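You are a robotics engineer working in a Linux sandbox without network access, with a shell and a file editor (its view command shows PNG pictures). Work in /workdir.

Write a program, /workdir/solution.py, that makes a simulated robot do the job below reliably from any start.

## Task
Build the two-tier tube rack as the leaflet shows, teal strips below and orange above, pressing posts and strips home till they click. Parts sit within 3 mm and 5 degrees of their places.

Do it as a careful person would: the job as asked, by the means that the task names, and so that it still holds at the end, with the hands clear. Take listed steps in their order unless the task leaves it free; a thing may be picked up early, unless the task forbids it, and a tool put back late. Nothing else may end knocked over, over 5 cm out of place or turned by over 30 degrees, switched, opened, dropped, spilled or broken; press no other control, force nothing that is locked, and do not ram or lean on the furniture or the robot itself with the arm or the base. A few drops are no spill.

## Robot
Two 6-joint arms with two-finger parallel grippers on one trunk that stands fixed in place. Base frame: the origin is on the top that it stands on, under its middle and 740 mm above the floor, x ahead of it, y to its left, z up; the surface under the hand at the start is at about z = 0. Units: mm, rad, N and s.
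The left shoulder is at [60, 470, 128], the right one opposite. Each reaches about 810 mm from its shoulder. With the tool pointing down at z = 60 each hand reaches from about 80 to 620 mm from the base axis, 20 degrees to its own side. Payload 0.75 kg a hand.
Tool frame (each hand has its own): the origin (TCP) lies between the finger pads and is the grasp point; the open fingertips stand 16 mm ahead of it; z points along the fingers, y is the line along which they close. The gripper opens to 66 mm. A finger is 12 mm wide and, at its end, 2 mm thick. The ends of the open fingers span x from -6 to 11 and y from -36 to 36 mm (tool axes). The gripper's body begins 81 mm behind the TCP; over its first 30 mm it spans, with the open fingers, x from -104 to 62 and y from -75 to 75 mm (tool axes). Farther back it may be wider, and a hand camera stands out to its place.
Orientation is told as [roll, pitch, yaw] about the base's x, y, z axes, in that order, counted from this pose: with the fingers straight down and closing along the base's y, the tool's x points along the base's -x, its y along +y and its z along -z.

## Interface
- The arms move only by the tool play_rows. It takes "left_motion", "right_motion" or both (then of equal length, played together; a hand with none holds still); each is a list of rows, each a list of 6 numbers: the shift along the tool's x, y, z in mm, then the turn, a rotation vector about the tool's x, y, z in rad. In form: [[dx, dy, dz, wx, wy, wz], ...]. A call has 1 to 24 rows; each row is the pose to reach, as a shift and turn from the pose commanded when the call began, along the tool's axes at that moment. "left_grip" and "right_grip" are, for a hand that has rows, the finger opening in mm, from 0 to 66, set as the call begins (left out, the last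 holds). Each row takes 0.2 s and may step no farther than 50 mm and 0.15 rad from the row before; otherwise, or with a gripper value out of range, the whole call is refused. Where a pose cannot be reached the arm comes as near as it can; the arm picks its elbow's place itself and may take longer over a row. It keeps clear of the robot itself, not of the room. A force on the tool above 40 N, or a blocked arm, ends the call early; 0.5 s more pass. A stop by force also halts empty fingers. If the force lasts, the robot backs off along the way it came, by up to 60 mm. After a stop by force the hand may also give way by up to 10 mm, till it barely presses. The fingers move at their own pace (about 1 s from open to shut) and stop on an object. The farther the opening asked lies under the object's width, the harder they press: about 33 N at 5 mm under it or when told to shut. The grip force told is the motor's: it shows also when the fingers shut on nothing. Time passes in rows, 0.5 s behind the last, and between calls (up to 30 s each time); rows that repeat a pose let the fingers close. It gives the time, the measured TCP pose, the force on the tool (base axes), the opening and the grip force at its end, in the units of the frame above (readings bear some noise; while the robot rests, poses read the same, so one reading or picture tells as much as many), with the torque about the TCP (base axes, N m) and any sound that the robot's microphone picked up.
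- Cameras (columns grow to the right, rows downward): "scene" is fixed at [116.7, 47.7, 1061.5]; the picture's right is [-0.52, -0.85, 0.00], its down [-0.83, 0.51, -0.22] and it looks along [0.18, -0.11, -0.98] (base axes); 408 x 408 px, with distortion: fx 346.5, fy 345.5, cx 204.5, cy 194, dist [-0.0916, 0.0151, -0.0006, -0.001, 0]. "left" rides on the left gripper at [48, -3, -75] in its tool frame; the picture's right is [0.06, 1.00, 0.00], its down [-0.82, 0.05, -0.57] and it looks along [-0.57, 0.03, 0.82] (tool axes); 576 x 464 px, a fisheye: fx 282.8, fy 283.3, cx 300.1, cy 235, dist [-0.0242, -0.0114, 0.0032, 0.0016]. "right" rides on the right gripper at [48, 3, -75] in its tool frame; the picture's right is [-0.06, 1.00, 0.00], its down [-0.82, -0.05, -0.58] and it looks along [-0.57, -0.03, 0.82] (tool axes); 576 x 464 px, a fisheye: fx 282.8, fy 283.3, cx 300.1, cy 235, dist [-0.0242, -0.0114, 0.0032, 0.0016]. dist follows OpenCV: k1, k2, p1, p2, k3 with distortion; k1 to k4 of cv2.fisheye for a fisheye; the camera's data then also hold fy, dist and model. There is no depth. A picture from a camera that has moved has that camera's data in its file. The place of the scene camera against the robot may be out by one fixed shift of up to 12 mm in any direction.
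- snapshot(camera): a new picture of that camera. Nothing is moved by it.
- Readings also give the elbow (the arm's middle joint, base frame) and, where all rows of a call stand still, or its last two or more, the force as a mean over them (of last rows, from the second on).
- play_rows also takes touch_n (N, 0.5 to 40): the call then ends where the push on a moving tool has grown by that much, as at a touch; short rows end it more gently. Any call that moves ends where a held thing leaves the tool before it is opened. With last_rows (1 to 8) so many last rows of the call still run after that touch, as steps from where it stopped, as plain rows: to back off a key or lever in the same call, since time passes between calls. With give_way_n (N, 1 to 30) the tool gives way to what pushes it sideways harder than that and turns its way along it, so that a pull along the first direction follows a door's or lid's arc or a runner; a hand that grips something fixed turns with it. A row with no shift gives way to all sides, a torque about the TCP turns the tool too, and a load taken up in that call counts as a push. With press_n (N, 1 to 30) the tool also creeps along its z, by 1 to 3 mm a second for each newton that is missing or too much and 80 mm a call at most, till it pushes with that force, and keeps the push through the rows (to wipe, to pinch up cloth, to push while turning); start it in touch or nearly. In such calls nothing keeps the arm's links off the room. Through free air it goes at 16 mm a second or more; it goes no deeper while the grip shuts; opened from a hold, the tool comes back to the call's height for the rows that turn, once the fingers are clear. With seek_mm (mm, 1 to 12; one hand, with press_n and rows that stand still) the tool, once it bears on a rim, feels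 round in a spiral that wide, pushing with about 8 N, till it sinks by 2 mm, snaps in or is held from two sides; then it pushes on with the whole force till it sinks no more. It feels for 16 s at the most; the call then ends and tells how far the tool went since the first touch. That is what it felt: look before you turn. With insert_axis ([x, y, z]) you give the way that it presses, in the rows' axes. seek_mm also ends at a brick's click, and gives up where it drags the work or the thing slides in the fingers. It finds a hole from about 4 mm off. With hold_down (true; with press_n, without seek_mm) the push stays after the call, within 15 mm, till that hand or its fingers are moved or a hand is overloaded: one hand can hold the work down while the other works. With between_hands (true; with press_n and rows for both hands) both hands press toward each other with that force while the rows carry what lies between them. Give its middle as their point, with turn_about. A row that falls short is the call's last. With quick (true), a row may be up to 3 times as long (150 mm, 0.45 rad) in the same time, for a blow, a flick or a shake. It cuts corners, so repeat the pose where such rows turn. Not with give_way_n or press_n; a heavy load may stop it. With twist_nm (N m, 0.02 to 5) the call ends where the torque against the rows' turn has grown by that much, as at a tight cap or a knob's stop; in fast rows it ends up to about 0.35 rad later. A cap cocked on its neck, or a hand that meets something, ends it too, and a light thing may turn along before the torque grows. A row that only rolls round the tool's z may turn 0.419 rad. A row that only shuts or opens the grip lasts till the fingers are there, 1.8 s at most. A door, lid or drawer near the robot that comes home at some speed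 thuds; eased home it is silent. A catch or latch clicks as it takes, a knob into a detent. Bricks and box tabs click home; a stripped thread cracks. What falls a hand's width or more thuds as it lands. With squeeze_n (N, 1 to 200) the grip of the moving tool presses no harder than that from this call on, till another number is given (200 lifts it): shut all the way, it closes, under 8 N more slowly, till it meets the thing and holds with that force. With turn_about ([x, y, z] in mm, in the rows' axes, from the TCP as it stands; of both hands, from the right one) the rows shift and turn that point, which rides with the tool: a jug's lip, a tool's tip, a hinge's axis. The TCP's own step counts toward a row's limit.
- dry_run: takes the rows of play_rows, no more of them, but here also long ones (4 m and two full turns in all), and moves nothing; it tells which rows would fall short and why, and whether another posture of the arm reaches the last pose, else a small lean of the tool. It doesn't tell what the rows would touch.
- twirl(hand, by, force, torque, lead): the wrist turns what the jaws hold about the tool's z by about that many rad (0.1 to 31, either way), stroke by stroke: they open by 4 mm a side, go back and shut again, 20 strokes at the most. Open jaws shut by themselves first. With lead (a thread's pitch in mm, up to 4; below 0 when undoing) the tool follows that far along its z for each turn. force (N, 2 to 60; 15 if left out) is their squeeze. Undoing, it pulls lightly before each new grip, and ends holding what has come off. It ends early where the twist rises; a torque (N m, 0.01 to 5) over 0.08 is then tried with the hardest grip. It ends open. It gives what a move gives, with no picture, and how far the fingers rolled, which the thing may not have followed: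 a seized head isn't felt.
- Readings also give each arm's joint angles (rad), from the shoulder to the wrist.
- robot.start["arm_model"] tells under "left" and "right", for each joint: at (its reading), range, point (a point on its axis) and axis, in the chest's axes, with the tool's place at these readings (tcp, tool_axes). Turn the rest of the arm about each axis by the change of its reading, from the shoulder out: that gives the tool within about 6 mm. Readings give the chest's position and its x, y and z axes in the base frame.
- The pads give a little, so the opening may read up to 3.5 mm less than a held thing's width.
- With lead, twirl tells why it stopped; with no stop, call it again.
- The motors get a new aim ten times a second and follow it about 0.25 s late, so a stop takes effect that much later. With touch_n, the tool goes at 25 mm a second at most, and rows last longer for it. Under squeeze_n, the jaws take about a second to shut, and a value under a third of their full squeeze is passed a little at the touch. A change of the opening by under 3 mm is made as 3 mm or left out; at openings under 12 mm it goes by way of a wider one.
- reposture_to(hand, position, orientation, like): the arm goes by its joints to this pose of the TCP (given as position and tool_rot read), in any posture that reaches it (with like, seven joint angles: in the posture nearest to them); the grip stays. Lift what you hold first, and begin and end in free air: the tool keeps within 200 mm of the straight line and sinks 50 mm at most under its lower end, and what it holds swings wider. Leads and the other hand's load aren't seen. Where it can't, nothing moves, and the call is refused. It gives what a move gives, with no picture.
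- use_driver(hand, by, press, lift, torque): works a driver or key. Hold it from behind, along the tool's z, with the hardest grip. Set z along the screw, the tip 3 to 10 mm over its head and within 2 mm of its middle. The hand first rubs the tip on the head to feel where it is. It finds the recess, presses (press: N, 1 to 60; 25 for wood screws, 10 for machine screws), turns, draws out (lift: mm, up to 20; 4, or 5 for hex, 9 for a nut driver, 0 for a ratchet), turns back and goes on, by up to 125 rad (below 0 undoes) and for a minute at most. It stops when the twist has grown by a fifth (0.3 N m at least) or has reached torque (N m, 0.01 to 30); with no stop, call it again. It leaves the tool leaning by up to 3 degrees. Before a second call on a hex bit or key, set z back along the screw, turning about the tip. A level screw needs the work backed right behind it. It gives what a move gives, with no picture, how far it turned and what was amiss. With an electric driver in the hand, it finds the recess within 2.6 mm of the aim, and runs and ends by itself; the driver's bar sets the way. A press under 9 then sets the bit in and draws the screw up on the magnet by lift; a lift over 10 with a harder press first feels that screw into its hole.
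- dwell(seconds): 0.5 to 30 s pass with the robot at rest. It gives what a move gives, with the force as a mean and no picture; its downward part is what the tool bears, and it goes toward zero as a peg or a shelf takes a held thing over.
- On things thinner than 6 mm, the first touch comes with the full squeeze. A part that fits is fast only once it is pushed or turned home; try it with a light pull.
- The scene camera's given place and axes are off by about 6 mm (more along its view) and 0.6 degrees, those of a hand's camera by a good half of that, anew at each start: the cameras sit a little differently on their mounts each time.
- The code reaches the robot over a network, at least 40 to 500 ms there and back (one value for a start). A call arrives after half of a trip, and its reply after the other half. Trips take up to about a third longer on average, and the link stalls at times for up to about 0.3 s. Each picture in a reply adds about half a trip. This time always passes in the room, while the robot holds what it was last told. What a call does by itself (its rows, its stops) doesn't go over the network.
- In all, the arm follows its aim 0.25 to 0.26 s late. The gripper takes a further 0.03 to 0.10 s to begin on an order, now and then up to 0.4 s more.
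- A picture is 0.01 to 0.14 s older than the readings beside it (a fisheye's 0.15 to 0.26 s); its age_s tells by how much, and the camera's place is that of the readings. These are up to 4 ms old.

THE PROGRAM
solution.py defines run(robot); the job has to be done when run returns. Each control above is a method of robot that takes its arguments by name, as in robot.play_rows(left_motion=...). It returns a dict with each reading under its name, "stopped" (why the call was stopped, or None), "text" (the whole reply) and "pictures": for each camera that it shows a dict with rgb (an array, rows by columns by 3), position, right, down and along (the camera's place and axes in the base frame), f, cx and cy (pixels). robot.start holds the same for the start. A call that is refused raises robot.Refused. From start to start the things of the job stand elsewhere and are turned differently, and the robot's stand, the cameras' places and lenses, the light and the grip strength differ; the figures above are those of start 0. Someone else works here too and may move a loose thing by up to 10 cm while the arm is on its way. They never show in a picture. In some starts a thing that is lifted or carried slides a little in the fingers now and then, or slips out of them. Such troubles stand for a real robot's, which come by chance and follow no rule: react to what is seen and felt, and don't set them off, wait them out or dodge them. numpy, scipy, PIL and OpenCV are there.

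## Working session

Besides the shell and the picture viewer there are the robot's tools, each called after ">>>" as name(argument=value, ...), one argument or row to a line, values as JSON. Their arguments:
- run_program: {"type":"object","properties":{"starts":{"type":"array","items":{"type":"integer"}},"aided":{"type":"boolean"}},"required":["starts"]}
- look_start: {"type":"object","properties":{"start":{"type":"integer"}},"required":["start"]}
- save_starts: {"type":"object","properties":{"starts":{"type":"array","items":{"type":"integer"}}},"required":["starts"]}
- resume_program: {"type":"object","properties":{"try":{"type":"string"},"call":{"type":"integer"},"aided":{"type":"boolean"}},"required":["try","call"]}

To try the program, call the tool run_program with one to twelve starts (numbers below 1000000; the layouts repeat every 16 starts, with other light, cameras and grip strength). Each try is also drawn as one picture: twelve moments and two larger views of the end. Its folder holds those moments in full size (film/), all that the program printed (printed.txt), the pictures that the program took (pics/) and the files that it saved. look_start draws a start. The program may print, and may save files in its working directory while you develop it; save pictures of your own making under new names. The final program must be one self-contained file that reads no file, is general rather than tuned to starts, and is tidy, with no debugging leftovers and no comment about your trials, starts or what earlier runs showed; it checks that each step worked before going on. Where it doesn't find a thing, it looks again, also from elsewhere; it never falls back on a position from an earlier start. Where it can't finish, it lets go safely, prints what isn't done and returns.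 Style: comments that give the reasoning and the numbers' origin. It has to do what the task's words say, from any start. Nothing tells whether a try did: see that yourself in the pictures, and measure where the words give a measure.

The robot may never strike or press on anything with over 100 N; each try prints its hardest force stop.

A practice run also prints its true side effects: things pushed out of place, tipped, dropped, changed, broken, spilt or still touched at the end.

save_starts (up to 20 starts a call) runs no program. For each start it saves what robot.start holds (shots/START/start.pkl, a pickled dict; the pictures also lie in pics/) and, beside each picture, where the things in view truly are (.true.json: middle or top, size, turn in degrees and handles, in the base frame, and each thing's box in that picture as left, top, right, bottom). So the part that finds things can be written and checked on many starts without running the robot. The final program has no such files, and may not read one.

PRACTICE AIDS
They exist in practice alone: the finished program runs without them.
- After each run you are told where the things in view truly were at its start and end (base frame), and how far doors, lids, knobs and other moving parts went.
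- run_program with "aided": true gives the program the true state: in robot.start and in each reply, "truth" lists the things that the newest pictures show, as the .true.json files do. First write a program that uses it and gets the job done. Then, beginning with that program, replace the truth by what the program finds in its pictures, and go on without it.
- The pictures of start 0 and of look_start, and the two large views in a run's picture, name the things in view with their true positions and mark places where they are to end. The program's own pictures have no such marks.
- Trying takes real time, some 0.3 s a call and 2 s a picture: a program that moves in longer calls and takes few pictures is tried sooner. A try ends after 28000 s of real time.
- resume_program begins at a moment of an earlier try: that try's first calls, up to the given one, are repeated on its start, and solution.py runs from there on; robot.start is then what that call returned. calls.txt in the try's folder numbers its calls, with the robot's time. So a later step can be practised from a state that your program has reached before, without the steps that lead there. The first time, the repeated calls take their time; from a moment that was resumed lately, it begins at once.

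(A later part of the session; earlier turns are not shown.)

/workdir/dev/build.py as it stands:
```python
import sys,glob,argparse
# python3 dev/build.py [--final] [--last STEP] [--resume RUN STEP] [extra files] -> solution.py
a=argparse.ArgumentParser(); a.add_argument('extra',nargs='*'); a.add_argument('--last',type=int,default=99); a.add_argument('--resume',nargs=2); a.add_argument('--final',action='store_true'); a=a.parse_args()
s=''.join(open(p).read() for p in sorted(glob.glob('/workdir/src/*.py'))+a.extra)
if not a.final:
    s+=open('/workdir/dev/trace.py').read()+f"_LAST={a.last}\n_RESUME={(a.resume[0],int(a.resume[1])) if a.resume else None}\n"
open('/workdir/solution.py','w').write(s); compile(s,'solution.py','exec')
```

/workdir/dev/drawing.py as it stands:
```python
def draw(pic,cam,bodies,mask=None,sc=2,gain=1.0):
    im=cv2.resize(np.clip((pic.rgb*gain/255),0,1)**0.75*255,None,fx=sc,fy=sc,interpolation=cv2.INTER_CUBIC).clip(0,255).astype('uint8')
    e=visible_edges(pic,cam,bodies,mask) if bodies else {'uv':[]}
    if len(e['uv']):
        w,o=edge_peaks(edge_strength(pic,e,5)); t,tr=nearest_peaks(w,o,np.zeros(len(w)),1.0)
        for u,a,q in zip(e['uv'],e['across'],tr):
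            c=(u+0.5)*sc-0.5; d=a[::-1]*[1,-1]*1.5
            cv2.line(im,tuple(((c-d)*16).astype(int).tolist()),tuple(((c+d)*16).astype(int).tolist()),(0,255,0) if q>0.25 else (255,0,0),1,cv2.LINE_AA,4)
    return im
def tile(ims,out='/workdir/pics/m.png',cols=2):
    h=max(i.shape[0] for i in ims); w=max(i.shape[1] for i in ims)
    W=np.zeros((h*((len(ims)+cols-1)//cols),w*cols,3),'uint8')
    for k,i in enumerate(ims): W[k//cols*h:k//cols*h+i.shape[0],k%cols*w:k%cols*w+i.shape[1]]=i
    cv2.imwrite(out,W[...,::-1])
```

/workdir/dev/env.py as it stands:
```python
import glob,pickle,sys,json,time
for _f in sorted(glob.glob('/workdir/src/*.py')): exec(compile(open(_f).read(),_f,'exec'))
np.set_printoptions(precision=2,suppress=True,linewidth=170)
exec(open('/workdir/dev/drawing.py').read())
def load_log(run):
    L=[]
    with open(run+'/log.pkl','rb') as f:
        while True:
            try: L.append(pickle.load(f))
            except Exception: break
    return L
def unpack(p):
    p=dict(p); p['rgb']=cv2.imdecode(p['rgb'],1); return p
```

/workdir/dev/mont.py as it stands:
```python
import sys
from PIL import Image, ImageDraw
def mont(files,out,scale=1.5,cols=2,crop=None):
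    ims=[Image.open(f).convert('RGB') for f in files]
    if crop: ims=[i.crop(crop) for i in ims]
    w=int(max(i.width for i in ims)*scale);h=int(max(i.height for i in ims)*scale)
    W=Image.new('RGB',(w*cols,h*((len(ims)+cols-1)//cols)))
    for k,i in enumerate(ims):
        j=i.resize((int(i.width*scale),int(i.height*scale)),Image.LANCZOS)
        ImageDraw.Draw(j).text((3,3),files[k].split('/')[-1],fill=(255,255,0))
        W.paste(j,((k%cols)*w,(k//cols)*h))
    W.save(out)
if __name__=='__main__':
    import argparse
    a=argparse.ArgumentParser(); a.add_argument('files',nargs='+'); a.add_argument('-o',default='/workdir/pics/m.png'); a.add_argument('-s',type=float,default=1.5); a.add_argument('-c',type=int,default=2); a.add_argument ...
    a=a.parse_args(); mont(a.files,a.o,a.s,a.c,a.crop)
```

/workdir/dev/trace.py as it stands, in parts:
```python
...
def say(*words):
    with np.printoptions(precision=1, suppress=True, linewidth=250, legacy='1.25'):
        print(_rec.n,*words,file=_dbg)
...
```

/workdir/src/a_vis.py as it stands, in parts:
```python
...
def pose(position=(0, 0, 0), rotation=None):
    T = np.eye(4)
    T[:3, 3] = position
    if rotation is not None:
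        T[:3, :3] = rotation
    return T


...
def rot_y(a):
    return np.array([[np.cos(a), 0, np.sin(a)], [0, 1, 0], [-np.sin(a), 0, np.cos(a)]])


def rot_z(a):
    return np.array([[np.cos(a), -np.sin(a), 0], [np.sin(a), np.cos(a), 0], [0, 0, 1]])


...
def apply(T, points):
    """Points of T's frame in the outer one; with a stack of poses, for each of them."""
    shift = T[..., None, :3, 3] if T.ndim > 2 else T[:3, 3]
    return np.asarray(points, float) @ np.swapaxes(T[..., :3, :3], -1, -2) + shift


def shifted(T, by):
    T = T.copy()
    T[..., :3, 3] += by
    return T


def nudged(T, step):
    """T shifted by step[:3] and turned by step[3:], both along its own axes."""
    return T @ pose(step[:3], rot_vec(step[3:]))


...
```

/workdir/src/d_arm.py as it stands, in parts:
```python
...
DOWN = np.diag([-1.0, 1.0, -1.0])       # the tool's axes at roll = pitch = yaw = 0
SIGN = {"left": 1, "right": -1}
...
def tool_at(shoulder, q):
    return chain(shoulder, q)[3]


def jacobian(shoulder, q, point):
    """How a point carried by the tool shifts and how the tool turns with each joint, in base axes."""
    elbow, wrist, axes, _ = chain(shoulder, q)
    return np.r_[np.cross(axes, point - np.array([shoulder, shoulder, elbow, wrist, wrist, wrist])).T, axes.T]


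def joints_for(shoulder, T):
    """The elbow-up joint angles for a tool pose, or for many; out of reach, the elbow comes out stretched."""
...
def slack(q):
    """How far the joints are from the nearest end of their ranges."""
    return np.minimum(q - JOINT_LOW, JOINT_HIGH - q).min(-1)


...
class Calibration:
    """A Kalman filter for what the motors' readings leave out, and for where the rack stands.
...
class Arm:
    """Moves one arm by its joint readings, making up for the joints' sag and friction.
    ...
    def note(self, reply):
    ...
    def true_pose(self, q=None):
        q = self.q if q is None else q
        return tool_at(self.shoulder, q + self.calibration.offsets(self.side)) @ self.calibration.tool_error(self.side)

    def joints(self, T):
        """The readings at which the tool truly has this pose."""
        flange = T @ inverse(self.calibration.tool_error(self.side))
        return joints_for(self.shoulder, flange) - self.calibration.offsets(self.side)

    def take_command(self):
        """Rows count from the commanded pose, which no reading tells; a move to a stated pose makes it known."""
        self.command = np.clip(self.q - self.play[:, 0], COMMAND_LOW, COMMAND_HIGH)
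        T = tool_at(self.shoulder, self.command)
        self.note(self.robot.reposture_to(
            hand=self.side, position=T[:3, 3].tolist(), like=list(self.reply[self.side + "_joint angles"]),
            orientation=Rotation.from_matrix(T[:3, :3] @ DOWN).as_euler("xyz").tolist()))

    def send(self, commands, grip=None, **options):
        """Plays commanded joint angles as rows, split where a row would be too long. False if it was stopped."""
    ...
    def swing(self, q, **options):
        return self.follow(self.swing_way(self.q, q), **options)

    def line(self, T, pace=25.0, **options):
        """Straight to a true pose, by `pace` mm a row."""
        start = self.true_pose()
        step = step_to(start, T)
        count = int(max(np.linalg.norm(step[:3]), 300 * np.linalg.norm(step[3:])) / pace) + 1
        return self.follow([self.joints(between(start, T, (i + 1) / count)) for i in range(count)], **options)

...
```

View /workdir/pics/m.png

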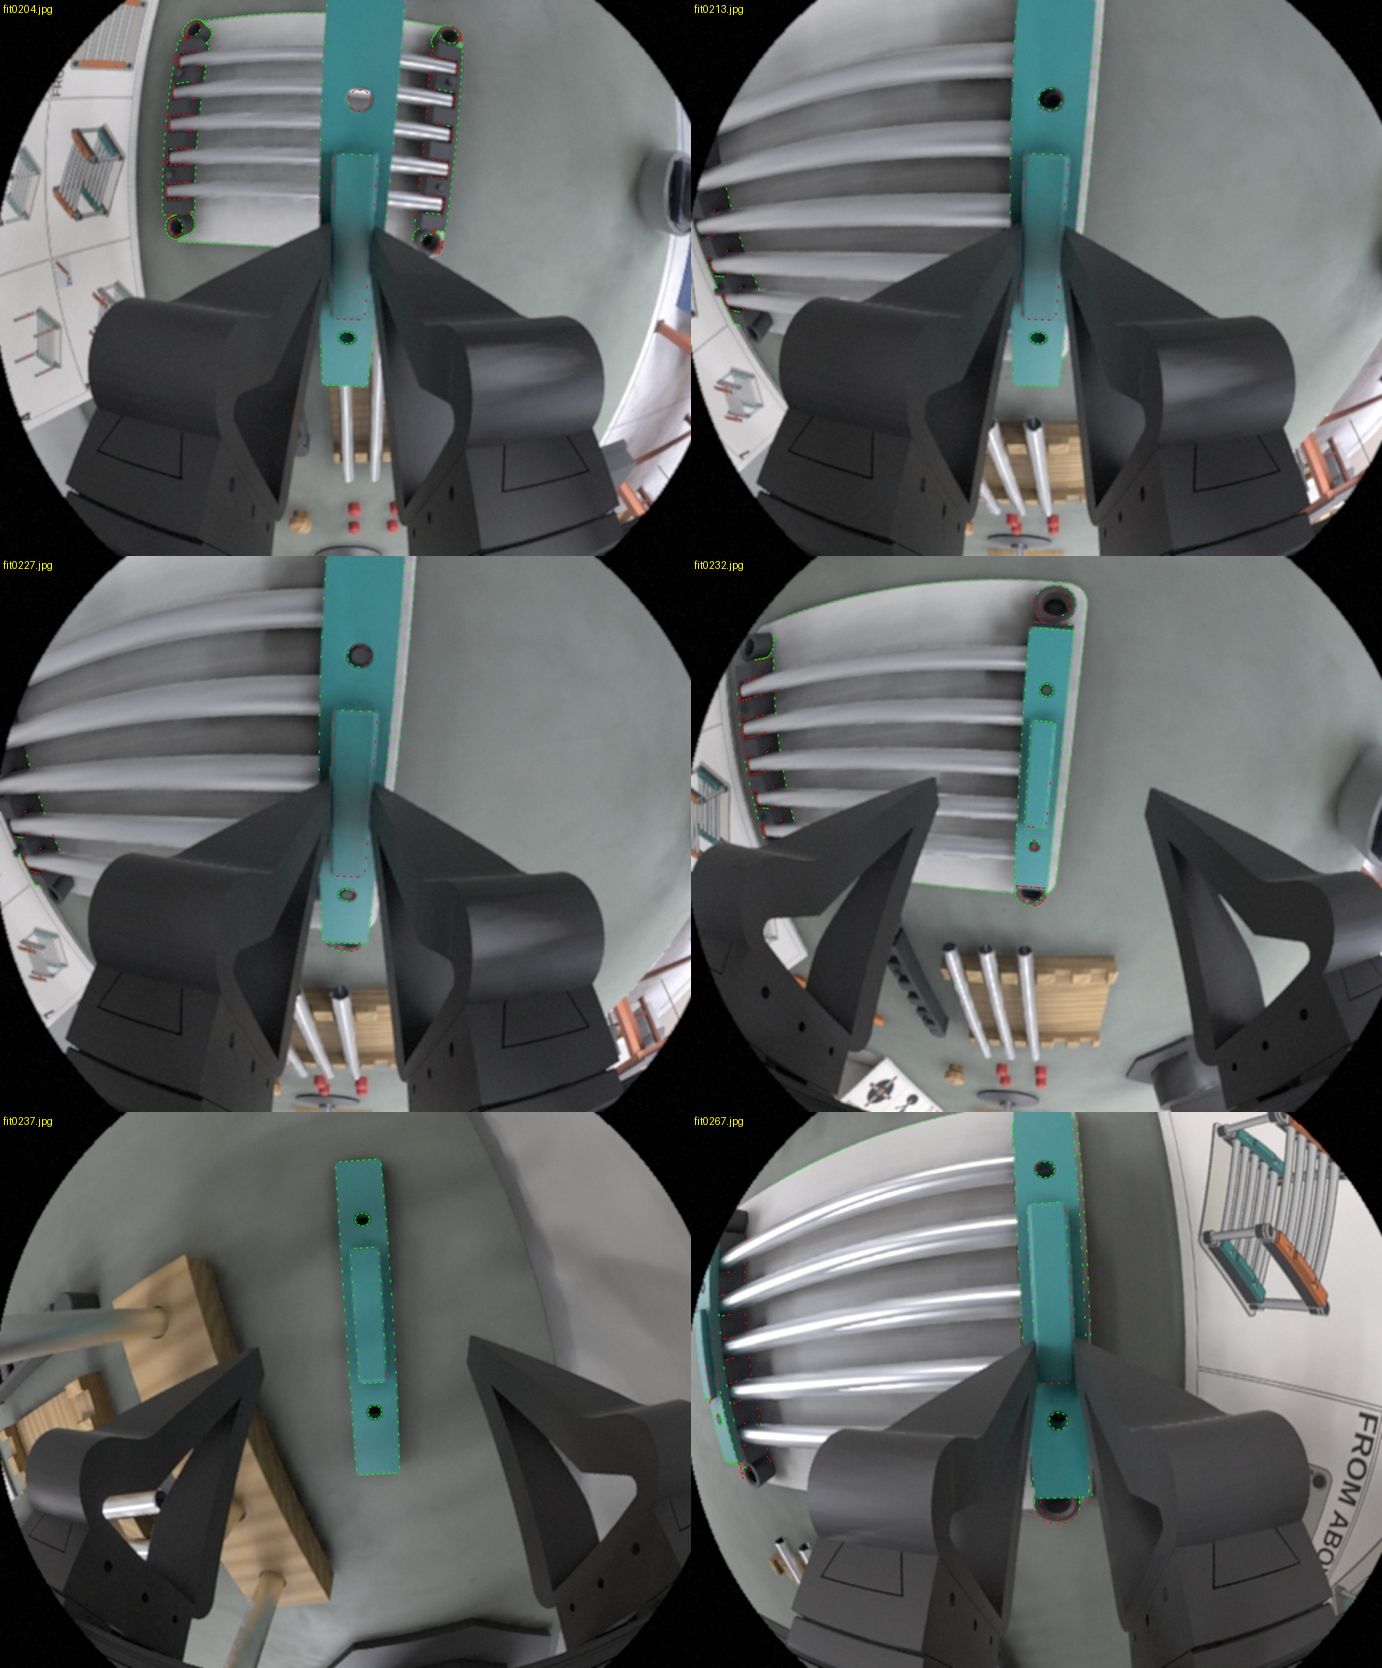

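```bash
cd /workdir; grep "candidate post" runs/011_start0/debug.txt | head -6; grep "candidate post" runs/011_start1/debug.txt | head -6; awk '/checkpoint 2/,/checkpoint 3/' runs/011_start1/debug.txt | cut -c1-130 | head -75
```

```text
43   candidate post 0.77 0.68 [ 267. -416.   70.]
43   candidate post 0.77 0.58 [ 314. -413.   71.]
43   candidate post 0.76 0.64 [ 356. -413.   71.]
43   candidate post 0.62 0.24 [ 242. -254.   71.]
43   candidate post 0.58 0.24 [ 224. -274.   70.]
43   candidate post 0.57 0.61 [ 405. -410.   71.]
43   candidate post 0.71 0.61 [ 330. -481.   71.]
43   candidate post 0.71 0.62 [ 290. -500.   71.]
43   candidate post 0.65 0.62 [ 374. -463.   72.]
43   candidate post 0.64 0.64 [ 414. -442.   72.]
43   candidate post 0.58 0.37 [267. 225.  73.]
43   candidate post 0.57 0.24 [297. 372.  70.]
264 checkpoint 2 cpu 32
264 post [0.0, 0.1, 0.0, 0.0] right [ 289.6 -499.8   70.9] grasp [ 0.9  0.  -0.4] [-50.1   0.    5.9]
267     refit 32 0.88 [-0.6  1.9  7.6] [ 289.  -497.9   78.5] [57.3  0.4]
269     refit 32 0.81 [1.3 0.1 0.1] [ 290.3 -497.8   78.6] [57.3  0.3]
272     at grasp [ 0.8 -0.   0.2] [0.8 0.5 3.1]
274     closed 11.2 31.9 [ 0.  -0.4 -0.5]
278     rack 430 0.57 [ 0.8 -0.4  0.6] [(15, 0.53, array([ 0.7, -0. , -0.2, -0. , -0.2, -0. ]))]
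280     rack 274 0.77 [0.6 0.  0.2] [(15, 0.67, array([ 0.8, -0.1, -0. , -0. ,  0.2,  0. ]))]
282      over [-0.2  0.  16.6] [1.8 0.2 3.1] 11.2 []
283     rack 262 0.78 [ 0.5 -0.2  0.2] [(15, 0.6, array([ 0. ,  0. , -0.2, -0. ,  0.3, -0. ]))]
289      over [-1.   0.3 16.2] [ 4.4  1.3 -2.5] 11.2 []
290      down [1.8 0.2 3.3] [ 2.9 -0.1  4. ] 11.2 []
291     rack 240 0.79 [ 0.4 -0.1  0.1] [(12, 0.58, array([ 0.5, -0. , -0.1, -0. , -0. ,  0. ]))]
292      press 6 [-4.4 -0.9 -0.7] [-0.9  1.5  2.3] 11.2 []
293      press 12 [-9.7 -3.5 -1.3] [-2.5  2.   8.4] 11.2 []
294      press 18 [-17.5  -8.3  -4.6] [12.2 13.4 15.3] 11.7 []
295      press 24 [-31.2 -13.2 -12.7] [11.2 12.1 15.4] 11.7 []
296   #STOP stopped in row 3 (right hand): the held thing left the tool; the commanded pose is now the measured one ['stops so far
296      press 30 [-76.5  -6.4 -51.1] [-5.7 -4.1 -1.7] 0.0 []
297     rack 184 0.73 [-0.6 -1.2  0.1] [(0, 0.0, array([0., 0., 0., 0., 0., 0.]))]
298      eased [-77.6  -6.1 -52. ] [ 2.   0.8 -4.8] 0.0 []
302     rack 226 0.66 [-0.2 -0.1  0.8] []
302 post [0.0, 0.0, 0.0] right [ 330.1 -480.7   71.2] grasp [ 0.9  0.  -0.4] [-50.1   0.    5.9]
305     refit 32 0.72 [-1.9  0.3  6.5] [ 328.2 -480.4   77.6] [57.3 -0.2]
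307     refit 32 0.69 [ 1.7  1.1 -0.4] [ 329.9 -479.3   77.3] [57.3  0.2]
312     at grasp [ 0.7 -0.8  2. ] [ 0.4  0.9 -4.1]
314     closed 11.2 31.9 [ 1.1 -0.8  3. ]
318     rack 385 0.54 [-0.7  0.7  0. ] [(16, 0.56, array([-1.3,  0. , -1.2,  0. ,  0.2, -0. ]))]
320     rack 249 0.79 [-2.3  0.2  0.1] [(16, 0.62, array([ 0.4,  0. , -1.2,  0. ,  0.3, -0.1]))]
323      over [-0.1 -0.5 17.5] [-4.6 -5.8 -1.2] 11.2 []
324     rack 229 0.86 [-0.6 -0.2  0.5] [(15, 0.67, array([ 0.1,  0. , -0.4,  0. ,  0.4, -0.1]))]
325      over [-0.5  0.1 17. ] [-5.9 -8.2 -3.1] 11.2 []
326      down [ 0.6 -0.1 -0.3] [2.3 1.2 4.9] 11.2 []
327     rack 240 0.79 [-0.2 -0.2  0.3] [(13, 0.62, array([ 0. , -0. , -0. , -0. , -0. ,  0.1]))]
328      press 6 [-2.  -1.4 -1.1] [-1.   0.8  4.6] 11.2 []
329      press 12 [-7.6 -2.2 -1.5] [0.5 2.6 9.5] 11.4 []
330      press 18 [-13.1  -4.7  -2.1] [ 0.9  7.  12.4] 11.4 []
331      press 24 [-24.5  -8.7  -8. ] [ 4.3  8.2 14. ] 11.9 []
332   #STOP stopped in row 3 (right hand): the held thing left the tool; the commanded pose is now the measured one ['stops so far
332      press 30 [-65.8  -5.9 -36.5] [ 0.9  1.8 -0.3] 0.0 []
333     rack 207 0.66 [ 0.4 -0.2  0.6] [(0, 0.0, array([0., 0., 0., 0., 0., 0.]))]
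334      eased [-76.2  -1.7 -44.5] [-2.6 -2.7 -3.8] 0.0 []
338     rack 228 0.93 [-0.4 -0.2 -0. ] []
338 post [0.1, 0.1] right [ 414.4 -441.8   72.2] grasp [ 0.8  0.  -0.6] [-49.    0.    6.7]
340     refit 32 0.94 [1.7 0.1 5.5] [ 416.  -441.7   77.7] [57.3 -0.6]
342     refit 32 0.97 [-0.4 -0.1  0.6] [ 415.7 -441.8   78.2] [57.3 -0.6]
345     at grasp [-0.3 -0.1  0.6] [11.1  3.5 -0.8]
347     closed 11.2 31.7 [-0.5 -0.2  0.5]
351     rack 341 0.48 [ 1.  -0.9 -0.6] [(14, 0.71, array([-1.9,  0. ,  0.9,  0. ,  0. , -0.2]))]
353     rack 202 0.63 [ 0.9 -0.7 -0.4] [(13, 0.62, array([ 0. , -0. ,  1.1, -0. ,  0.3,  0.1]))]
358      over [-0.1 -0.6 17.2] [ 6.9 13.3  2.1] 11.2 []
359     rack 210 0.64 [-0.1 -0.1 -0.2] [(13, 0.69, array([-0.3, -0. ,  0.1, -0. , -0. ,  0. ]))]
365      over [ 3.1 -0.8 21.8] [ 4.  11.8 12.6] 11.2 []
366      down [ 7.3 -1.7 21.2] [-0.5 -1.  16.5] 11.2 []
367     rack 184 0.64 [-0.   0.1 -0.2] [(15, 0.47, array([-0.5,  0. ,  0.9,  0. , -1.2,  0. ]))]
368      press 6 [ 1.9 -2.3 21.2] [-3.  -3.1  8.9] 11.2 []
369      press 12 [-10.8  -4.   18.5] [-3.4 -3.8 14.7] 11.4 []
370      press 18 [-38.5  -7.3  -0.4] [-1.2 -1.9 16.9] 11.4 []
371      press 24 [-85.5 -12.8 -34.9] [-3.6 -6.1 13.9] 11.2 []
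372      press 30 [-146.4  -19.2  -75.7] [ 0.5  6.5 10.2] 11.2 []
373     rack 80 0.57 [-0.4 -1.1  0.5] [(11, 0.36, array([ 0.5,  0. , -0.2,  0. , -0.1, -0.1]))]
374      eased [-152.5  -16.5  -80.3] [-0.5  4.7  7.2] 11.2 []
378     rack 393 0.56 [ 3.8 -2.3  0.1] []
378 post [1.0] right [ 373.7 -463.    71.8] grasp [-0.6  0.  -0.8] [51.8  0.   3.7]
380     refit 24 0.67 [0.5 4.7 3. ] [ 374.2 -458.3   74.7] [57.3 -2.1]
382     refit 21 0.71 [ 0.8 -0.2 -3.7] [ 375.1 -458.5   71.1] [57.3 -1.9]
385     at grasp [-0.  -0.5  0.1] [1.3 0.2 3.5]
387     closed 11.2 32.0 [-1.2 -0.6 -1.6]
391     rack 343 0.18 [-1.3  0.7 -0.8] [(49, 0.41, array([ 1.3, -0. , -0.1,  0. , -0.1, -0. ]))]
393     rack 0 0.0 [0. 0. 0.] [(47, 0.13, array([-0.5, -0. , -0. , -0. , -0. , -0. ]))]
395      over [ 0.4 -0.5 16.5] [ 0.8  1.1 -1.6] 11.2 []
396     rack 0 0.0 [0. 0. 0.] [(47, 0.13, array([-1.1,  0. , -0.1, -0. ,  0. ,  0. ]))]
402      over [-2.  -0.6 14.1] [ 7.4 10.7 -2.5] 11.2 []
403      down [-0.1 -0.4  5. ] [4.  5.5 3.3] 11.2 []
404     rack 2 0.0 [0. 0. 0.] [(48, 0.15, array([-0.2,  0. , -0. , -0. , -0.1, -0. ]))]
```

```bash
cd /workdir; cat > dev/joints.py <<'E'
exec(open('/workdir/dev/env.py').read())
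def joint_log(run):
    """per call: side, commanded q (last row), measured q, torque from wrench, reply"""
    L=load_log(run); out={}
    class R: start=dict(L[0][2],pictures={k:unpack(v) for k,v in L[0][2]['pictures'].items()})
    cal=Calibration(); arms={s:Arm(R,s,cal) for s in SIGN}; C={}
    for i,(n,kw,r) in enumerate(L):
        if n=='reposture_to':
            s=kw['hand']; C[s]=pose(kw['position'],Rotation.from_euler('xyz',kw['orientation']).as_matrix()@DOWN)
        elif n=='play_rows':
            s=[s for s in SIGN if s+'_motion' in kw][0]; C[s]=nudged(C[s],np.array(kw[s+'_motion'][-1]))
        else: continue
        a=arms[s]; a.note(r)
        if r['stopped']: C[s]=tool_at(a.shoulder,a.q)
        J=jacobian(a.shoulder,a.q,tool_at(a.shoulder,a.q)[:3,3]); w=np.r_[r[s+'_ft_force'],1000*np.array(r[s+'_torque'])]
        out[i]=(s,joints_for(a.shoulder,C[s]),a.q.copy(),J.T@w,r,kw)
    return out
if __name__=='__main__':
    D=joint_log(sys.argv[1]); np.set_printoptions(precision=1)
    for rng_ in sys.argv[2:]:
        a,b=map(int,rng_.split('-')); q0=None
        for i in range(a,b+1):
            if i in D:
                s,c,q,t,r,kw=D[i]; q0=q if q0 is None else q0
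                print(i,'q',((q-q0)*1e3).round().astype(int),'lag',((q-c)*1e3).round().astype(int),'tau/K',(t/Arm.STIFFNESS*1e3).round().astype(int),'F',np.array(r[s+'_ft_force']))
        print(q0.round(2))
E
python3 dev/joints.py runs/011_start1 209-224 287-295 324-331
```

```text
210 q [0 0 0 0 0 0] lag [-4 11 19  4 -2 -9] tau/K [  2   6  18  -3  67 -10] F [-8.1 -9.5 -1.7]
211 q [ 1  4 -3 -8 10 13] lag [-3 15 -6 -2  2  1] tau/K [-17  -3  -2 -27   2  -9] F [ 0.7 -1.6  1.8]
212 q [ 1  2  5  0 -2  0] lag [ 4 37 -1 -1 -2  5] tau/K [  4  -1 -16  15 -75  10] F [ 8.8 11.1 -1.1]
213 q [ 0  1 -4 -9  8  5] lag [ 3 37 12 -2  2 -4] tau/K [ -1  11  10  -8  15 -10] F [-1.4 -2.1 -5.2]
214 q [ 0  1  5 -9  1  7] lag [ 3 38 -3 -9  2 11] tau/K [  8   0 -16   9 -80   0] F [ 9.4 12.  -1.7]
215 q [ 0 -2  0 -2  3  0] lag [ 3 37 13 -5  4  5] tau/K [ 9  9  9 12 10 14] F [-2.1 -0.9 -4.8]
216 q [  0   6  22   0 -28   2] lag [ 3  7 -6  4  7 -7] tau/K [  3 -19 -21  12 -39  -9] F [5.  5.9 9.3]
218 q [  0   5  23   2 -30   1] lag [ 0 14 -2 -3 -2  1] tau/K [ -2 -12 -14 -10 -30   1] F [3.7 4.1 5.8]
219 q [ -2   6  24   5 -31   2] lag [ -1   3 -10  -4  -1   2] tau/K [-10 -21 -21  -5 -37  -4] F [ 4.9  4.3 10. ]
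220 q [ -2   3  28   7 -37   2] lag [  0 -11 -14  -5  -6   1] tau/K [  0 -34 -33  -2 -53  -2] F [ 6.2  7.2 16.4]
221 q [ -3   2  33   7 -44   2] lag [ -1 -21 -21  -8  -8   1] tau/K [  2 -43 -38  -7 -51  -3] F [ 5.6  6.8 21.1]
222 q [ -4   0  37  11 -47   0] lag [  0 -33 -30  -4  -6   0] tau/K [  0 -49 -39  -3 -33  -5] F [ 3.4  3.9 25. ]
224 q [ -4  -1  37   9 -47   2] lag [ 1 19  1 -5  0  3] tau/K [-11  -5 -13 -34 -42   2] F [6.3 6.  2. ]
[ 0.8  0.8  1.1  0.   1.2 -2.2]
287 q [0 0 0 0 0 0] lag [-5 12 10  0 -9 -6] tau/K [-12  -6 -10  17 -37 -14] F [5.2 3.1 2.7]
288 q [  1   1 -16  -7  18   2] lag [-5 14 20 -5  0 -5] tau/K [  1   6  19 -69  80  -8] F [-11.3 -10.1  -3.6]
289 q [  2   3 -18  -7  19   4] lag [ -5  39  -1 -12   4  -3] tau/K [-23   5  -1 -56 -24 -20] F [ 4.4  1.3 -2.5]
290 q [  2   7  21   7 -28 -17] lag [-5 12 -7 -7  7  7] tau/K [-28  -8  -8  -8 -17   8] F [ 2.9 -0.1  4. ]
292 q [  3   8  25 -15 -24 -18] lag [ 0 14  4 11 -3  0] tau/K [20 -5 -4 62 -5 12] F [-0.9  1.5  2.3]
293 q [ 17   3  26 -62 -24 -17] lag [ 13  -4  -8  25 -14   2] tau/K [ 40 -18 -13 133  -8  12] F [-2.5  2.   8.4]
294 q [  38    2   31 -132  -30  -13] lag [ 19 -14 -13  29 -29   4] tau/K [  25  -31  -40  183 -104   19] F [12.2 13.4 15.3]
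295 q [  56   13   31 -212  -20  -11] lag [ 17 -14 -27  26 -25   3] tau/K [  21  -33  -41  149 -106   20] F [11.2 12.1 15.4]
[0.6 0.7 0.9 0.4 1.2 2.1]
325 q [0 0 0 0 0 0] lag [-4 -9 15 -3 -7 -7] tau/K [  5   4  16 -35  53   2] F [-5.9 -8.2 -3.1]
326 q [  3  19  36   9 -57 -13] lag [ -1  -8  -4 -12  -9  10] tau/K [-14  -8 -10   6 -17   4] F [2.3 1.2 4.9]
328 q [  7  17  37  -9 -54 -14] lag [  5 -11  -2   5 -15  -1] tau/K [17 -8 -8 54 -7 -7] F [-1.   0.8  4.6]
329 q [ 19  14  36 -46 -42 -12] lag [ 12 -22 -13  11 -16   2] tau/K [ 11 -16 -18  84 -28   3] F [0.5 2.6 9.5]
330 q [ 33  12  34 -93 -33  -7] lag [ 15 -31 -23  21 -30   4] tau/K [ 31 -22 -27 143 -52  16] F [ 0.9  7.  12.4]
331 q [  50   21   35 -159  -17    5] lag [ 17 -31 -30  11 -35  10] tau/K [  8 -24 -34 105 -74  12] F [ 4.3  8.2 14. ]
[0.9 0.3 1.5 0.3 0.9 2.4]
```

```bash
cd /workdir; R=runs/011_start1; python3 dev/mont.py $R/fit0{267,269,283,291,359,393}.jpg -s 0.8 -c 2
```

```text
(no output)
```

View /workdir/pics/m.png

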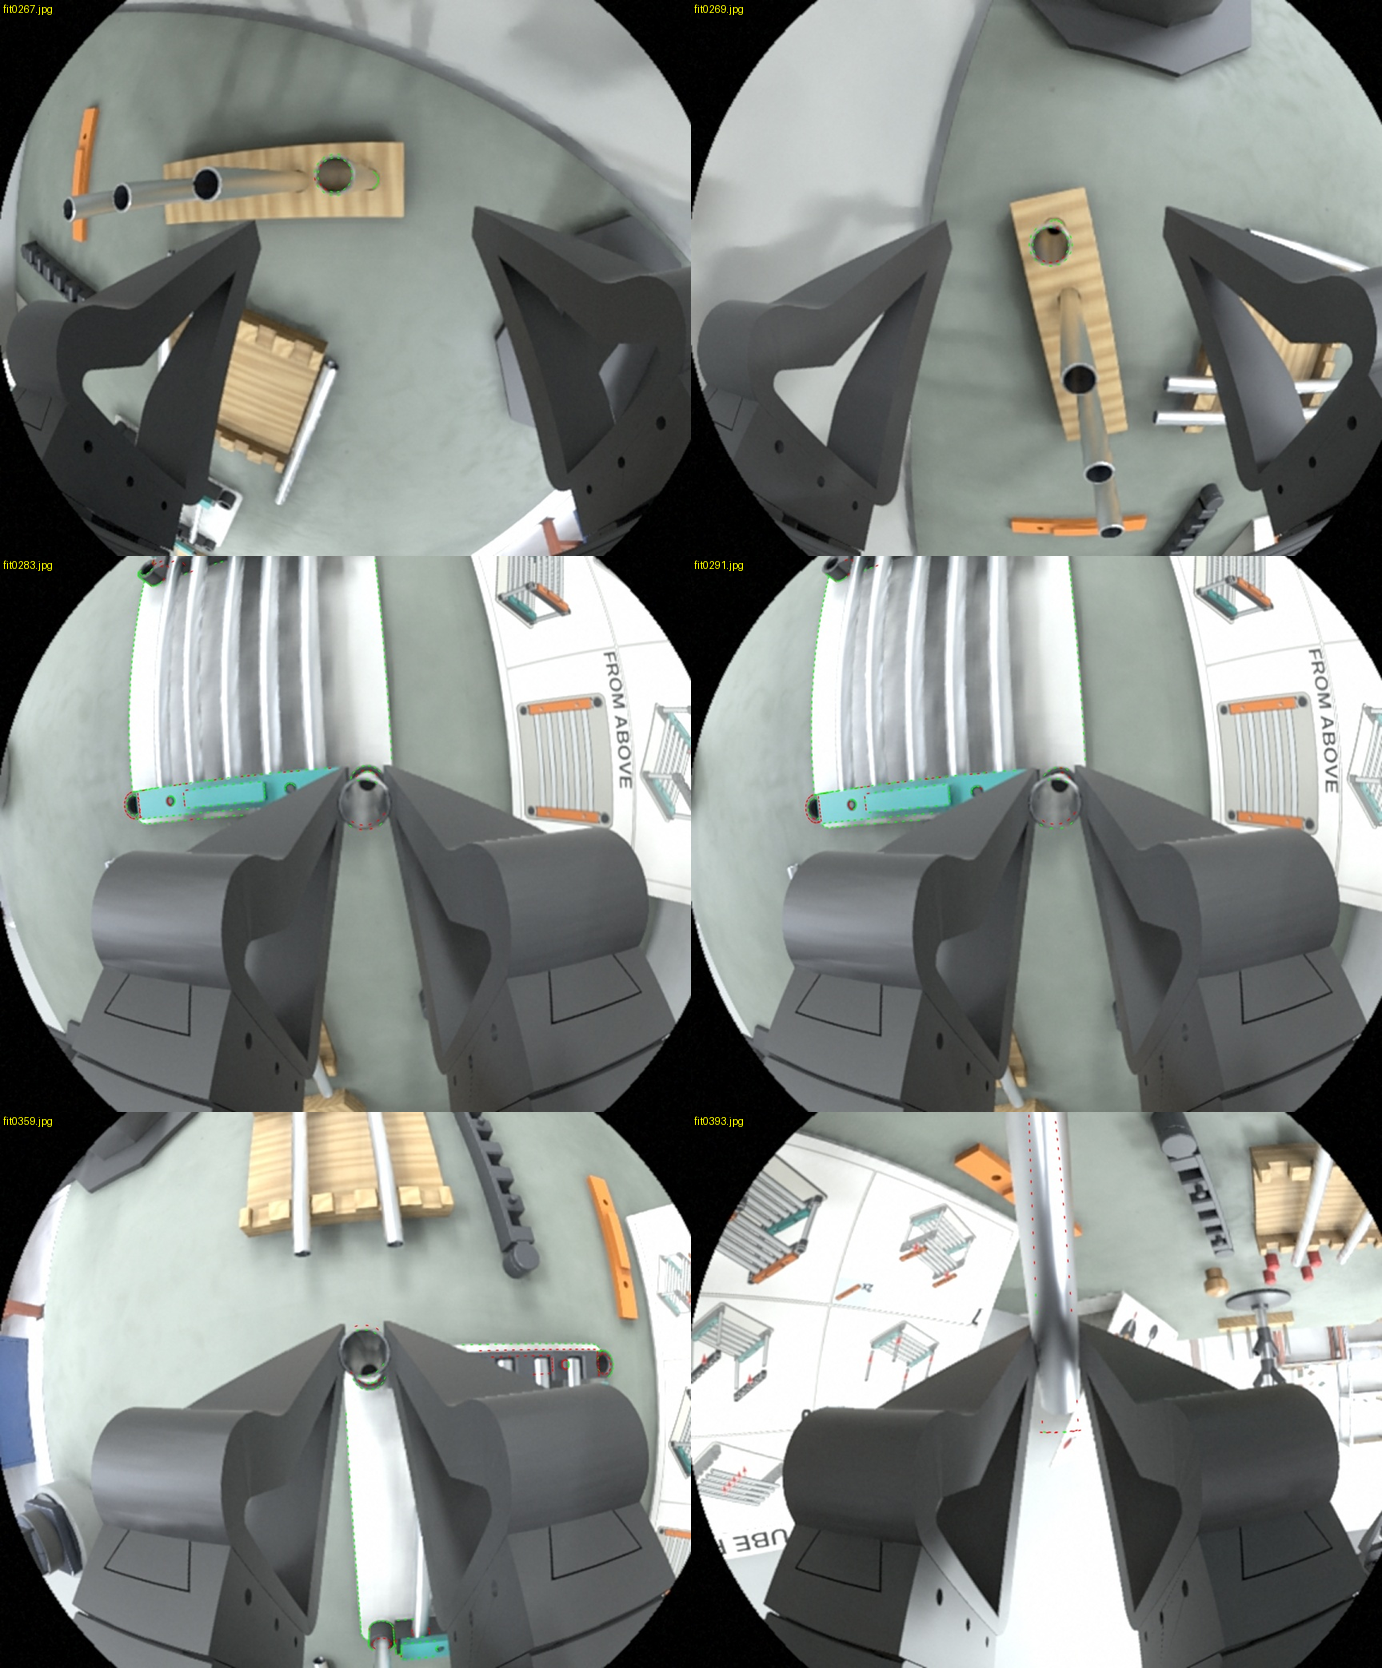

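```bash
cd /workdir; cat > dev/x2.py <<'E'

def run(robot):
    cal=Calibration(); a=Arm(robot,'right',cal); l=Arm(robot,'left',cal); a.take_command(); l.take_command()
    l.swing(l.joints(pose((215,430,330),rot_z(-0.25)@DOWN)))
    T=pose((380,-40,110),rot_z(0.3)@rot_y(-0.35)@DOWN); a.swing(a.joints(shifted(T,80*Z)),grip=0); a.line(T)
    q0=a.joints(T); up=a.joints(shifted(T,10*Z)); d=np.sign(q0-up); d[0]=1
    c=q0-a.play[:,0]+d*a.play[:,1]
    def show(name,Q):
        Q=np.array(Q); P=np.array([tool_at(a.shoulder,q)[:3,3] for q in Q])
        say(name,'mean',(Q.mean(0)-q0)*1e3,'sd',Q.std(0)*1e3,'pos sd',P.std(0)); say('   ',((Q-q0)*1e3)[:,:3].T.round().astype(int).tolist())
    back=c-d*(2*a.FRICTION+np.maximum(abs(q0-up),0.008))
    for name,rows in (('1 row',[back,back,c]),('ramp',[back,back]+list(np.linspace(back,c,5)[1:])),('ramp+hold',[back,back]+list(np.linspace(back,c,5)[1:])+[c]*3)):
        Q=[];Q2=[]
        for i in range(8):
            a.send(rows); Q.append(a.q)
            if i>4: a.send([c]*2); Q2.append(a.q-Q[-1])
        show(name,Q); say('   creep',np.array(Q2)*1e3)
    m=q0-a.play[:,0]
    for name,amp in (('dither',np.linspace(1.5,0.5,10)),('dither slow',np.repeat(np.linspace(1.4,0.6,8),2))):
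        Q=[]
        for i in range(8):
            sg=(-1)**(np.arange(len(amp))//(2 if 'slow' in name else 1))
            a.send([m+a.FRICTION*x*s*d for x,s in zip(amp,sg)]+[m]); Q.append(a.q)
        show(name,Q)
    # small steps in one direction
    a.send([back,back]+list(np.linspace(back,c,5)[1:])); Q=[]
    for i in range(12): a.send([c+d*0.001*(i+1)]); Q.append((a.q-q0)*d*1e3)
    say('steps of 1',np.array(Q).T)
    Q=[]
    for i in range(20): a.send([c+d*(0.012-0.002*(i+1))]); Q.append((a.q-q0)*d*1e3)
    say('steps back of 2',np.array(Q).T)
    # stiffness: plain downward commands on the plate and the table
    for xy,az,tilt in (((400,-10),-0.5,0.5),((400,-10),0.9,0.6),((400,-10),2.2,0.5)):
        T=pose((*xy,70),rot_z(az)@rot_y(-tilt)@DOWN)
        if slack(a.joints(T))<-0.1: say('skip'); continue
        a.line(shifted(a.true_pose(),60*Z)); a.swing(a.joints(shifted(T,40*Z))); a.line(T)
        for z in range(60,-40,-8):
            a.line(shifted(T,(z-70)*Z),free=False,pace=4)
            tip=apply(a.true_pose(),[3,0,16]); J=jacobian(a.shoulder,a.q,tip)[:3]
            say(z,tip,'lag',(a.q-a.command)*1e3,'lever z',J[2],a.force)
            if a.force[2]>28 or a.reply['stopped']: break
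E
python3 dev/build.py dev/x2.py
```

```text
(no output)
```

>>> run_program(
  starts=[0],
  aided=true,
)

```text
start 0: the program ran to its end; ended at 211 s after 130 calls; force stops 1, the hardest at 40 N; side effects: none; picture: runs/012_start0/film.png
truly, at the start (base frame, mm): white rack base middle [405.0, -16.0, 20.0], turned 175.0 degrees; long bright tube middle [161.0, 139.0, 6.0], turned -90.0 degrees; long bright tube middle [580.0, 317.0, 20.0], turned 147.0 degrees; long bright tube middle [313.0, 252.0, 22.0], turned -89.0 degrees; long bright tube middle [344.0, 252.0, 22.0], turned -89.0 degrees; long bright tube middle [375.0, 253.0, 22.0], turned -89.0 degrees; long bright tube middle [254.0, -261.0, 22.0], turned -92.0 degrees; long bright tube middle [285.0, -262.0, 22.0], turned -92.0 degrees; long bright tube middle [316.0, -263.0, 22.0], turned -92.0 degrees; long bright tube middle [585.0, -353.0, 6.0], turned -84.0 degrees; long bright tube middle [151.0, -215.0, 6.0], turned -97.0 degrees; black side rail middle [431.0, 222.0, 17.0], turned 3.0 degrees; black side rail middle [430.0, -260.0, 17.0], turned 0.0 degrees; short bright post middle [256.0, -415.0, 71.0], turned 91.0 degrees; short bright post middle [302.0, -415.0, 71.0], turned 91.0 degrees; short bright post middle [347.0, -414.0, 71.0], turned 91.0 degrees
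truly, at the end (base frame, mm): white rack base middle [405.0, -16.0, 20.0], turned 175.0 degrees; long bright tube middle [161.0, 139.0, 6.0], turned -90.0 degrees; long bright tube middle [580.0, 317.0, 20.0], turned 147.0 degrees; long bright tube middle [313.0, 252.0, 22.0], turned -89.0 degrees; long bright tube middle [344.0, 252.0, 22.0], turned -89.0 degrees; long bright tube middle [375.0, 253.0, 22.0], turned -89.0 degrees; long bright tube middle [254.0, -261.0, 22.0], turned -92.0 degrees; long bright tube middle [285.0, -262.0, 22.0], turned -92.0 degrees; long bright tube middle [316.0, -263.0, 22.0], turned -92.0 degrees; long bright tube middle [585.0, -353.0, 6.0], turned -84.0 degrees; long bright tube middle [151.0, -215.0, 6.0], turned -97.0 degrees; black side rail middle [431.0, 222.0, 17.0], turned 3.0 degrees; black side rail middle [430.0, -260.0, 17.0], turned 0.0 degrees; short bright post middle [302.0, -415.0, 71.0], turned 91.0 degrees; short bright post middle [347.0, -414.0, 71.0], turned 91.0 degrees; short bright post middle [393.0, -414.0, 71.0], turned 91.0 degrees
```

```bash
cd /workdir; cat runs/012_start0/debug.txt | cut -c1-170
```

```text
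16 1 row mean [-5.4 -1.6 -2.7  2.8 -1.2 -4.6] sd [0.9 6.7 8.2 2.4 4.2 1.9] pos sd [1.2 1.2 1.3]
16     [[-5, -6, -4, -6, -6, -4, -6, -6], [-3, -8, -13, -8, 2, 4, 6, 6], [4, 4, 9, 4, -12, -10, -11, -9]]
16    creep [[ 1.3  1.8  2.4 -1.4 -3.8  2. ]
 [ 1.4  0.7  3.8 -1.5 -3.8  2.2]
 [ 2.1  0.4  1.5 -2.9 -1.1  2.1]]
27 ramp mean [-1.1  0.7  0.9  0.3 -5.1 -0.1] sd [1.7 3.6 4.  3.  3.2 3.3] pos sd [0.6 0.6 1.3]
27     [[-3, -2, -2, -1, -1, -1, 3, 0], [2, -2, -5, 7, 3, -3, 2, 2], [-4, 6, 5, -5, -2, 2, 4, 1]]
27    creep [[ 0.  -0.   1.7  0.  -1.8 -0.3]
 [-0.   2.  -0.7  1.   2.9 -0. ]
 [-0.3  0.6 -0.5  0.9  0.4 -0.6]]
38 ramp+hold mean [-1.6  1.3 -2.1  0.2 -1.9 -0.4] sd [2.4 3.2 3.5 2.8 3.1 2.9] pos sd [0.9 0.4 1.2]
38     [[-1, -4, 1, 3, -3, -3, -4, -3], [0, 6, 6, 1, 0, 0, -5, 1], [-2, -9, -1, -1, 0, -5, 3, -2]]
38    creep [[ 0.4  0.4  0.6 -0.9  0.8  0.8]
 [ 0.1  1.   0.5 -0.1 -0.5  0.2]
 [ 0.2 -0.1  0.5 -0.1 -0.4  0.3]]
46 dither mean [-1.4  0.4 -5.   5.1 -1.8 -1.4] sd [0.8 1.  3.5 1.9 3.  3.5] pos sd [0.6 0.8 1.2]
46     [[-3, -1, -1, -1, -1, -1, -1, -1], [2, 1, 0, 0, 0, -1, -1, 2], [-4, -5, -2, 1, -4, -8, -10, -9]]
54 dither slow mean [-0.3  0.8 -5.2  2.1 -2.4  0.1] sd [2.6 4.9 5.3 1.9 4.2 4.4] pos sd [1.3 1.  1.4]
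54     [[4, 1, -6, 1, 1, -1, -1, -1], [0, -5, 6, -7, -4, 3, 5, 7], [-4, 3, -7, 2, -6, -7, -12, -12]]
67 steps of 1 [[-2.7 -1.2 -0.7  0.7  3.   7.8  7.8  8.2  8.4  8.   8.   8.1]
 [ 6.7  7.   6.9  7.5  7.6  7.5  7.5  7.5  8.6  8.8  8.6  8.8]
 [-2.8 -3.3 -2.3 -1.1  6.   6.1 10.5 11.9 13.4 14.5 15.1 15. ]
 [-2.1 -3.1 -2.9 -2.6  3.4  7.5  8.1  8.4  8.6  7.7  7.5  7.5]
 [ 6.4  6.7  7.   8.5 11.6 12.3 12.9 14.6 16.1 16.3 17.  17.1]
 [-1.2 -2.2 -1.5 -1.7  6.9 11.9 12.2 14.  14.4 13.6 12.7 12.8]]
87 steps back of 2 [[  8.2   8.3   8.4   8.5   8.2   8.2   8.3   6.5   6.    1.1   0.7  -2.9  -5.7  -6.   -7.4 -10.2 -10.7 -11.8 -14.7 -16.3]
 [  8.8   9.1   9.7   9.5   9.3   9.3   9.4  11.2  11.2  10.8  10.9  11.   10.9  10.5   8.8   7.3   5.7   5.3   1.9   0.7]
 [ 15.3  15.4  14.5  12.1  11.3  11.2   3.9  -1.7  -3.7  -3.1  -4.7 -14.2 -15.5 -16.1 -15.1 -16.8 -16.3 -17.6 -17.9 -21.7]
 [  7.6   6.7   6.4   4.5   3.4   2.4   1.4   0.8   0.   -9.4 -11.4 -13.4 -14.3 -14.3 -15.8 -16.4 -15.8 -18.7 -21.3 -23.1]
 [ 17.4  14.4   9.4   4.6   6.6   5.4   1.   -5.5  -8.   -5.1  -7.8 -16.7 -17.8 -17.8 -18.2 -16.3 -16.2 -22.8 -20.5 -26.6]
 [ 13.   13.   10.9   7.2   5.5   5.5   3.3  -0.3  -1.7  -2.   -2.5  -8.5 -12.6 -12.9 -14.4 -15.  -13.9 -15.5 -19.3 -22.1]]
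91 60 [403.  -14.   39.9] lag [-6.8 15.   6.6  6.4 -4.8 -8. ] lever z [   0.  -561.7 -292.4  -99.5   10.8   -0. ] [3.8 3.5 2.3]
92 52 [404.4 -10.2  37.9] lag [-6.6 15.4  3.   9.7  2.7 -9.9] lever z [   0.  -565.7 -295.2  -99.1    8.3    0. ] [-3.6 -5.8  1. ]
93 44 [403.6 -13.   27.1] lag [-6.3 11.4 -0.3  5.7 -2.1 -4.4] lever z [   0.  -562.8 -292.   -99.3   11.5    0. ] [0.4 1.  2.9]
94 36 [403.  -13.3  19.2] lag [ 2.2 16.  -9.9  8.5  8.4 -6.1] lever z [   0.  -562.3 -289.8  -98.6   13.4   -0. ] [-2.5 -2.3  3. ]
95 28 [403.1 -12.8  12.6] lag [  2.1  16.3 -15.5   9.9  12.6 -15.8] lever z [   0.  -562.7 -289.   -98.1   14.    -0. ] [0.3 0.5 3. ]
96 20 [402.9 -12.3   8.5] lag [  3.4  10.5 -17.1   9.   16.9 -18. ] lever z [   0.  -563.  -288.8  -98.2   14.1   -0. ] [-0.1  2.2  7.2]
97 12 [404.9 -11.2   9.1] lag [  4.4  -0.9 -21.5  -0.1  21.5 -15.8] lever z [   0.  -564.8 -290.9  -99.9   12.7    0. ] [-2.6 -1.2 12.3]
98 4 [405.3 -10.9   9.1] lag [  6.2 -20.   -9.5 -13.   18.6  -3.6] lever z [   0.  -565.1 -292.4 -100.9   11.6    0.1] [-1.1  2.7 19.4]
99 -4 [407.1  -8.9   9. ] lag [  7.  -33.6  -7.6 -19.7  14.7  -2.5] lever z [   0.  -567.6 -295.2 -101.9    9.4    0.1] [-4.9 -4.4 23.4]
100 -12 [409.9  -3.8   9.2] lag [  7.1 -29.2 -22.1 -19.3  30.4  -6.3] lever z [   0.  -573.3 -298.8 -102.6    6.5    0.2] [-10.  -14.7  23.6]
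101 -20 [410.5  -3.4   8.7] lag [  9.  -48.4 -29.  -27.5  25.3   0.7] lever z [   0.  -573.8 -300.3 -103.6    5.6    0.2] [-5.1 -5.4 29.8]
105 60 [404.9  -5.3  43.9] lag [-3.6 12.  -6.8 -6.5  9.3  1.5] lever z [   0.  -578.7 -384.3   -5.  -119.    -0. ] [1.7 1.4 3.6]
106 52 [404.1  -5.4  36.2] lag [-3.4  9.1 -2.2 -7.6  5.6 10.5] lever z [   0.  -578.1 -381.4   -4.5 -119.4    0. ] [-0.8  1.3  4. ]
107 44 [403.3  -6.4  27.5] lag [-3.4  7.2  3.7 -9.6  2.6  6.2] lever z [   0.  -576.8 -377.6   -4.4 -119.2    0. ] [2.1 1.  3.3]
108 36 [404.7  -4.   23.8] lag [-3.4  6.2 14.6  2.3 11.2 -8.7] lever z [   0.  -579.6 -377.4   -4.1 -120.1    0. ] [-6.5 -8.3  1.9]
109 28 [403.   -7.3   9.1] lag [-3.4 11.1  3.7 -4.8  4.7 -0.1] lever z [   0.  -575.9 -369.5   -4.5 -118.     0. ] [ 0.6 -1.2  3.4]
110 20 [404.7  -2.5   7.2] lag [-3.4  9.3 13.   7.4  5.3 -4.3] lever z [   0.  -580.8 -371.5   -3.3 -120.9    0. ] [-5.3 -8.3  2.6]
111 12 [405.2  -1.8   5.2] lag [ -2.7  -2.7  -6.1   7.3   0.5 -13.5] lever z [   0.  -581.7 -371.7   -3.6 -123.     0. ] [ 0.2 -0.8  9.6]
112 4 [406.4  -0.2   5. ] lag [ -1.4 -16.2  -4.6  -4.7  -2.6   0.7] lever z [   0.  -583.7 -373.3   -4.3 -125.5    0. ] [-5.8 -9.7 13.7]
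113 -4 [408.5   2.4   5. ] lag [  7.  -26.9  -4.8  -7.9  -6.4   5. ] lever z [   0.  -587.  -375.5   -4.1 -128.5    0. ] [-7.5 -9.1 17.9]
114 -12 [409.3   2.8   5. ] lag [  8.1 -41.3 -12.2 -12.6  -7.8  14.8] lever z [   0.  -587.8 -375.9   -4.8 -128.6    0. ] [ -8.1 -11.   24.8]
115 -20 [413.6   8.    5.3] lag [  6.4 -47.3 -16.  -16.3 -14.4  16. ] lever z [   0.  -594.5 -380.4   -4.3 -134.6    0. ] [ -8.6 -11.   26.6]
116 -28 [415.3  10.2   5.1] lag [  4.6 -58.2 -22.7   5.3 -13.2  -6.2] lever z [   0.  -597.3 -381.9   -3.4 -136.4    0. ] [-12.5 -17.4  31.7]
120 60 [396.4  -6.5  42.3] lag [ 8.2 11.  -0.1 -9.3  5.9  6.5] lever z [   0.  -564.  -307.3   97.8   -1.8    0. ] [-1.9 -1.3  2.4]
121 52 [397.4  -6.7  35.6] lag [ 6.5 10.3 -3.2 -8.9  7.8  5.4] lever z [   0.  -564.4 -306.5   97.6   -1.2   -0. ] [1.4 1.2 2.7]
122 44 [398.3  -6.2  27.2] lag [-3.6  9.9 -1.3 -9.1  1.  12.8] lever z [   0.  -565.3 -306.1   96.9   -1.1   -0. ] [0.7 1.  3. ]
123 36 [397.6  -7.   19.9] lag [-3.6  4.8  6.2 -8.8 -0.9 11.3] lever z [   0.  -564.3 -304.5   96.3    0.    -0. ] [1.3 0.9 3.2]
124 28 [399.9  -4.   16.6] lag [-3.6  4.4 19.3 -6.   0.1  4.8] lever z [   0.  -568.  -306.7   96.6   -1.8   -0.1] [-8.2 -7.   1. ]
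125 20 [398.6  -4.7  11.4] lag [-3.3 -4.6  0.4  0.7  1.6  1.4] lever z [   0.  -566.6 -305.2   96.4   -0.7   -0.1] [-2.3 -2.2  8.6]
126 12 [401.8  -0.8  11.1] lag [-3.4 -3.9  1.6  3.8 11.8  6.7] lever z [   0.  -571.6 -308.4   97.4   -3.    -0.1] [ -9.4 -10.2   9.8]
127 4 [402.2  -0.4  11.1] lag [ -6.2 -26.3  -6.6  14.1   1.1   4.4] lever z [   0.  -571.9 -310.5   98.3   -4.4   -0.1] [ 3.2  1.3 19.7]
128 -4 [403.1   1.   11.2] lag [ -8.3 -33.7 -16.8  20.1  15.3   3.3] lever z [   0.  -573.3 -311.2   99.9   -4.3   -0.1] [-11.4 -14.8  23.7]
129 -12 [403.7   2.6  11.3] lag [ -8.4 -49.1 -13.2  25.6  14.5   4.5] lever z [   0.  -574.8 -313.2  100.5   -5.7   -0.2] [-12.7 -16.1  27.5]
130   #STOP stopped in row 12 (right hand): the force on the tool passed its limit at 40 N (the readings are from after the stop); the commanded pose is now the measured 
130 -20 [405.2   5.9  12.2] lag [0. 0. 0. 0. 0. 0.] lever z [   0.  -578.1 -315.8  102.    -7.1   -0.2] [-2.  -1.3 -0.7]
130 end cpu 1
```

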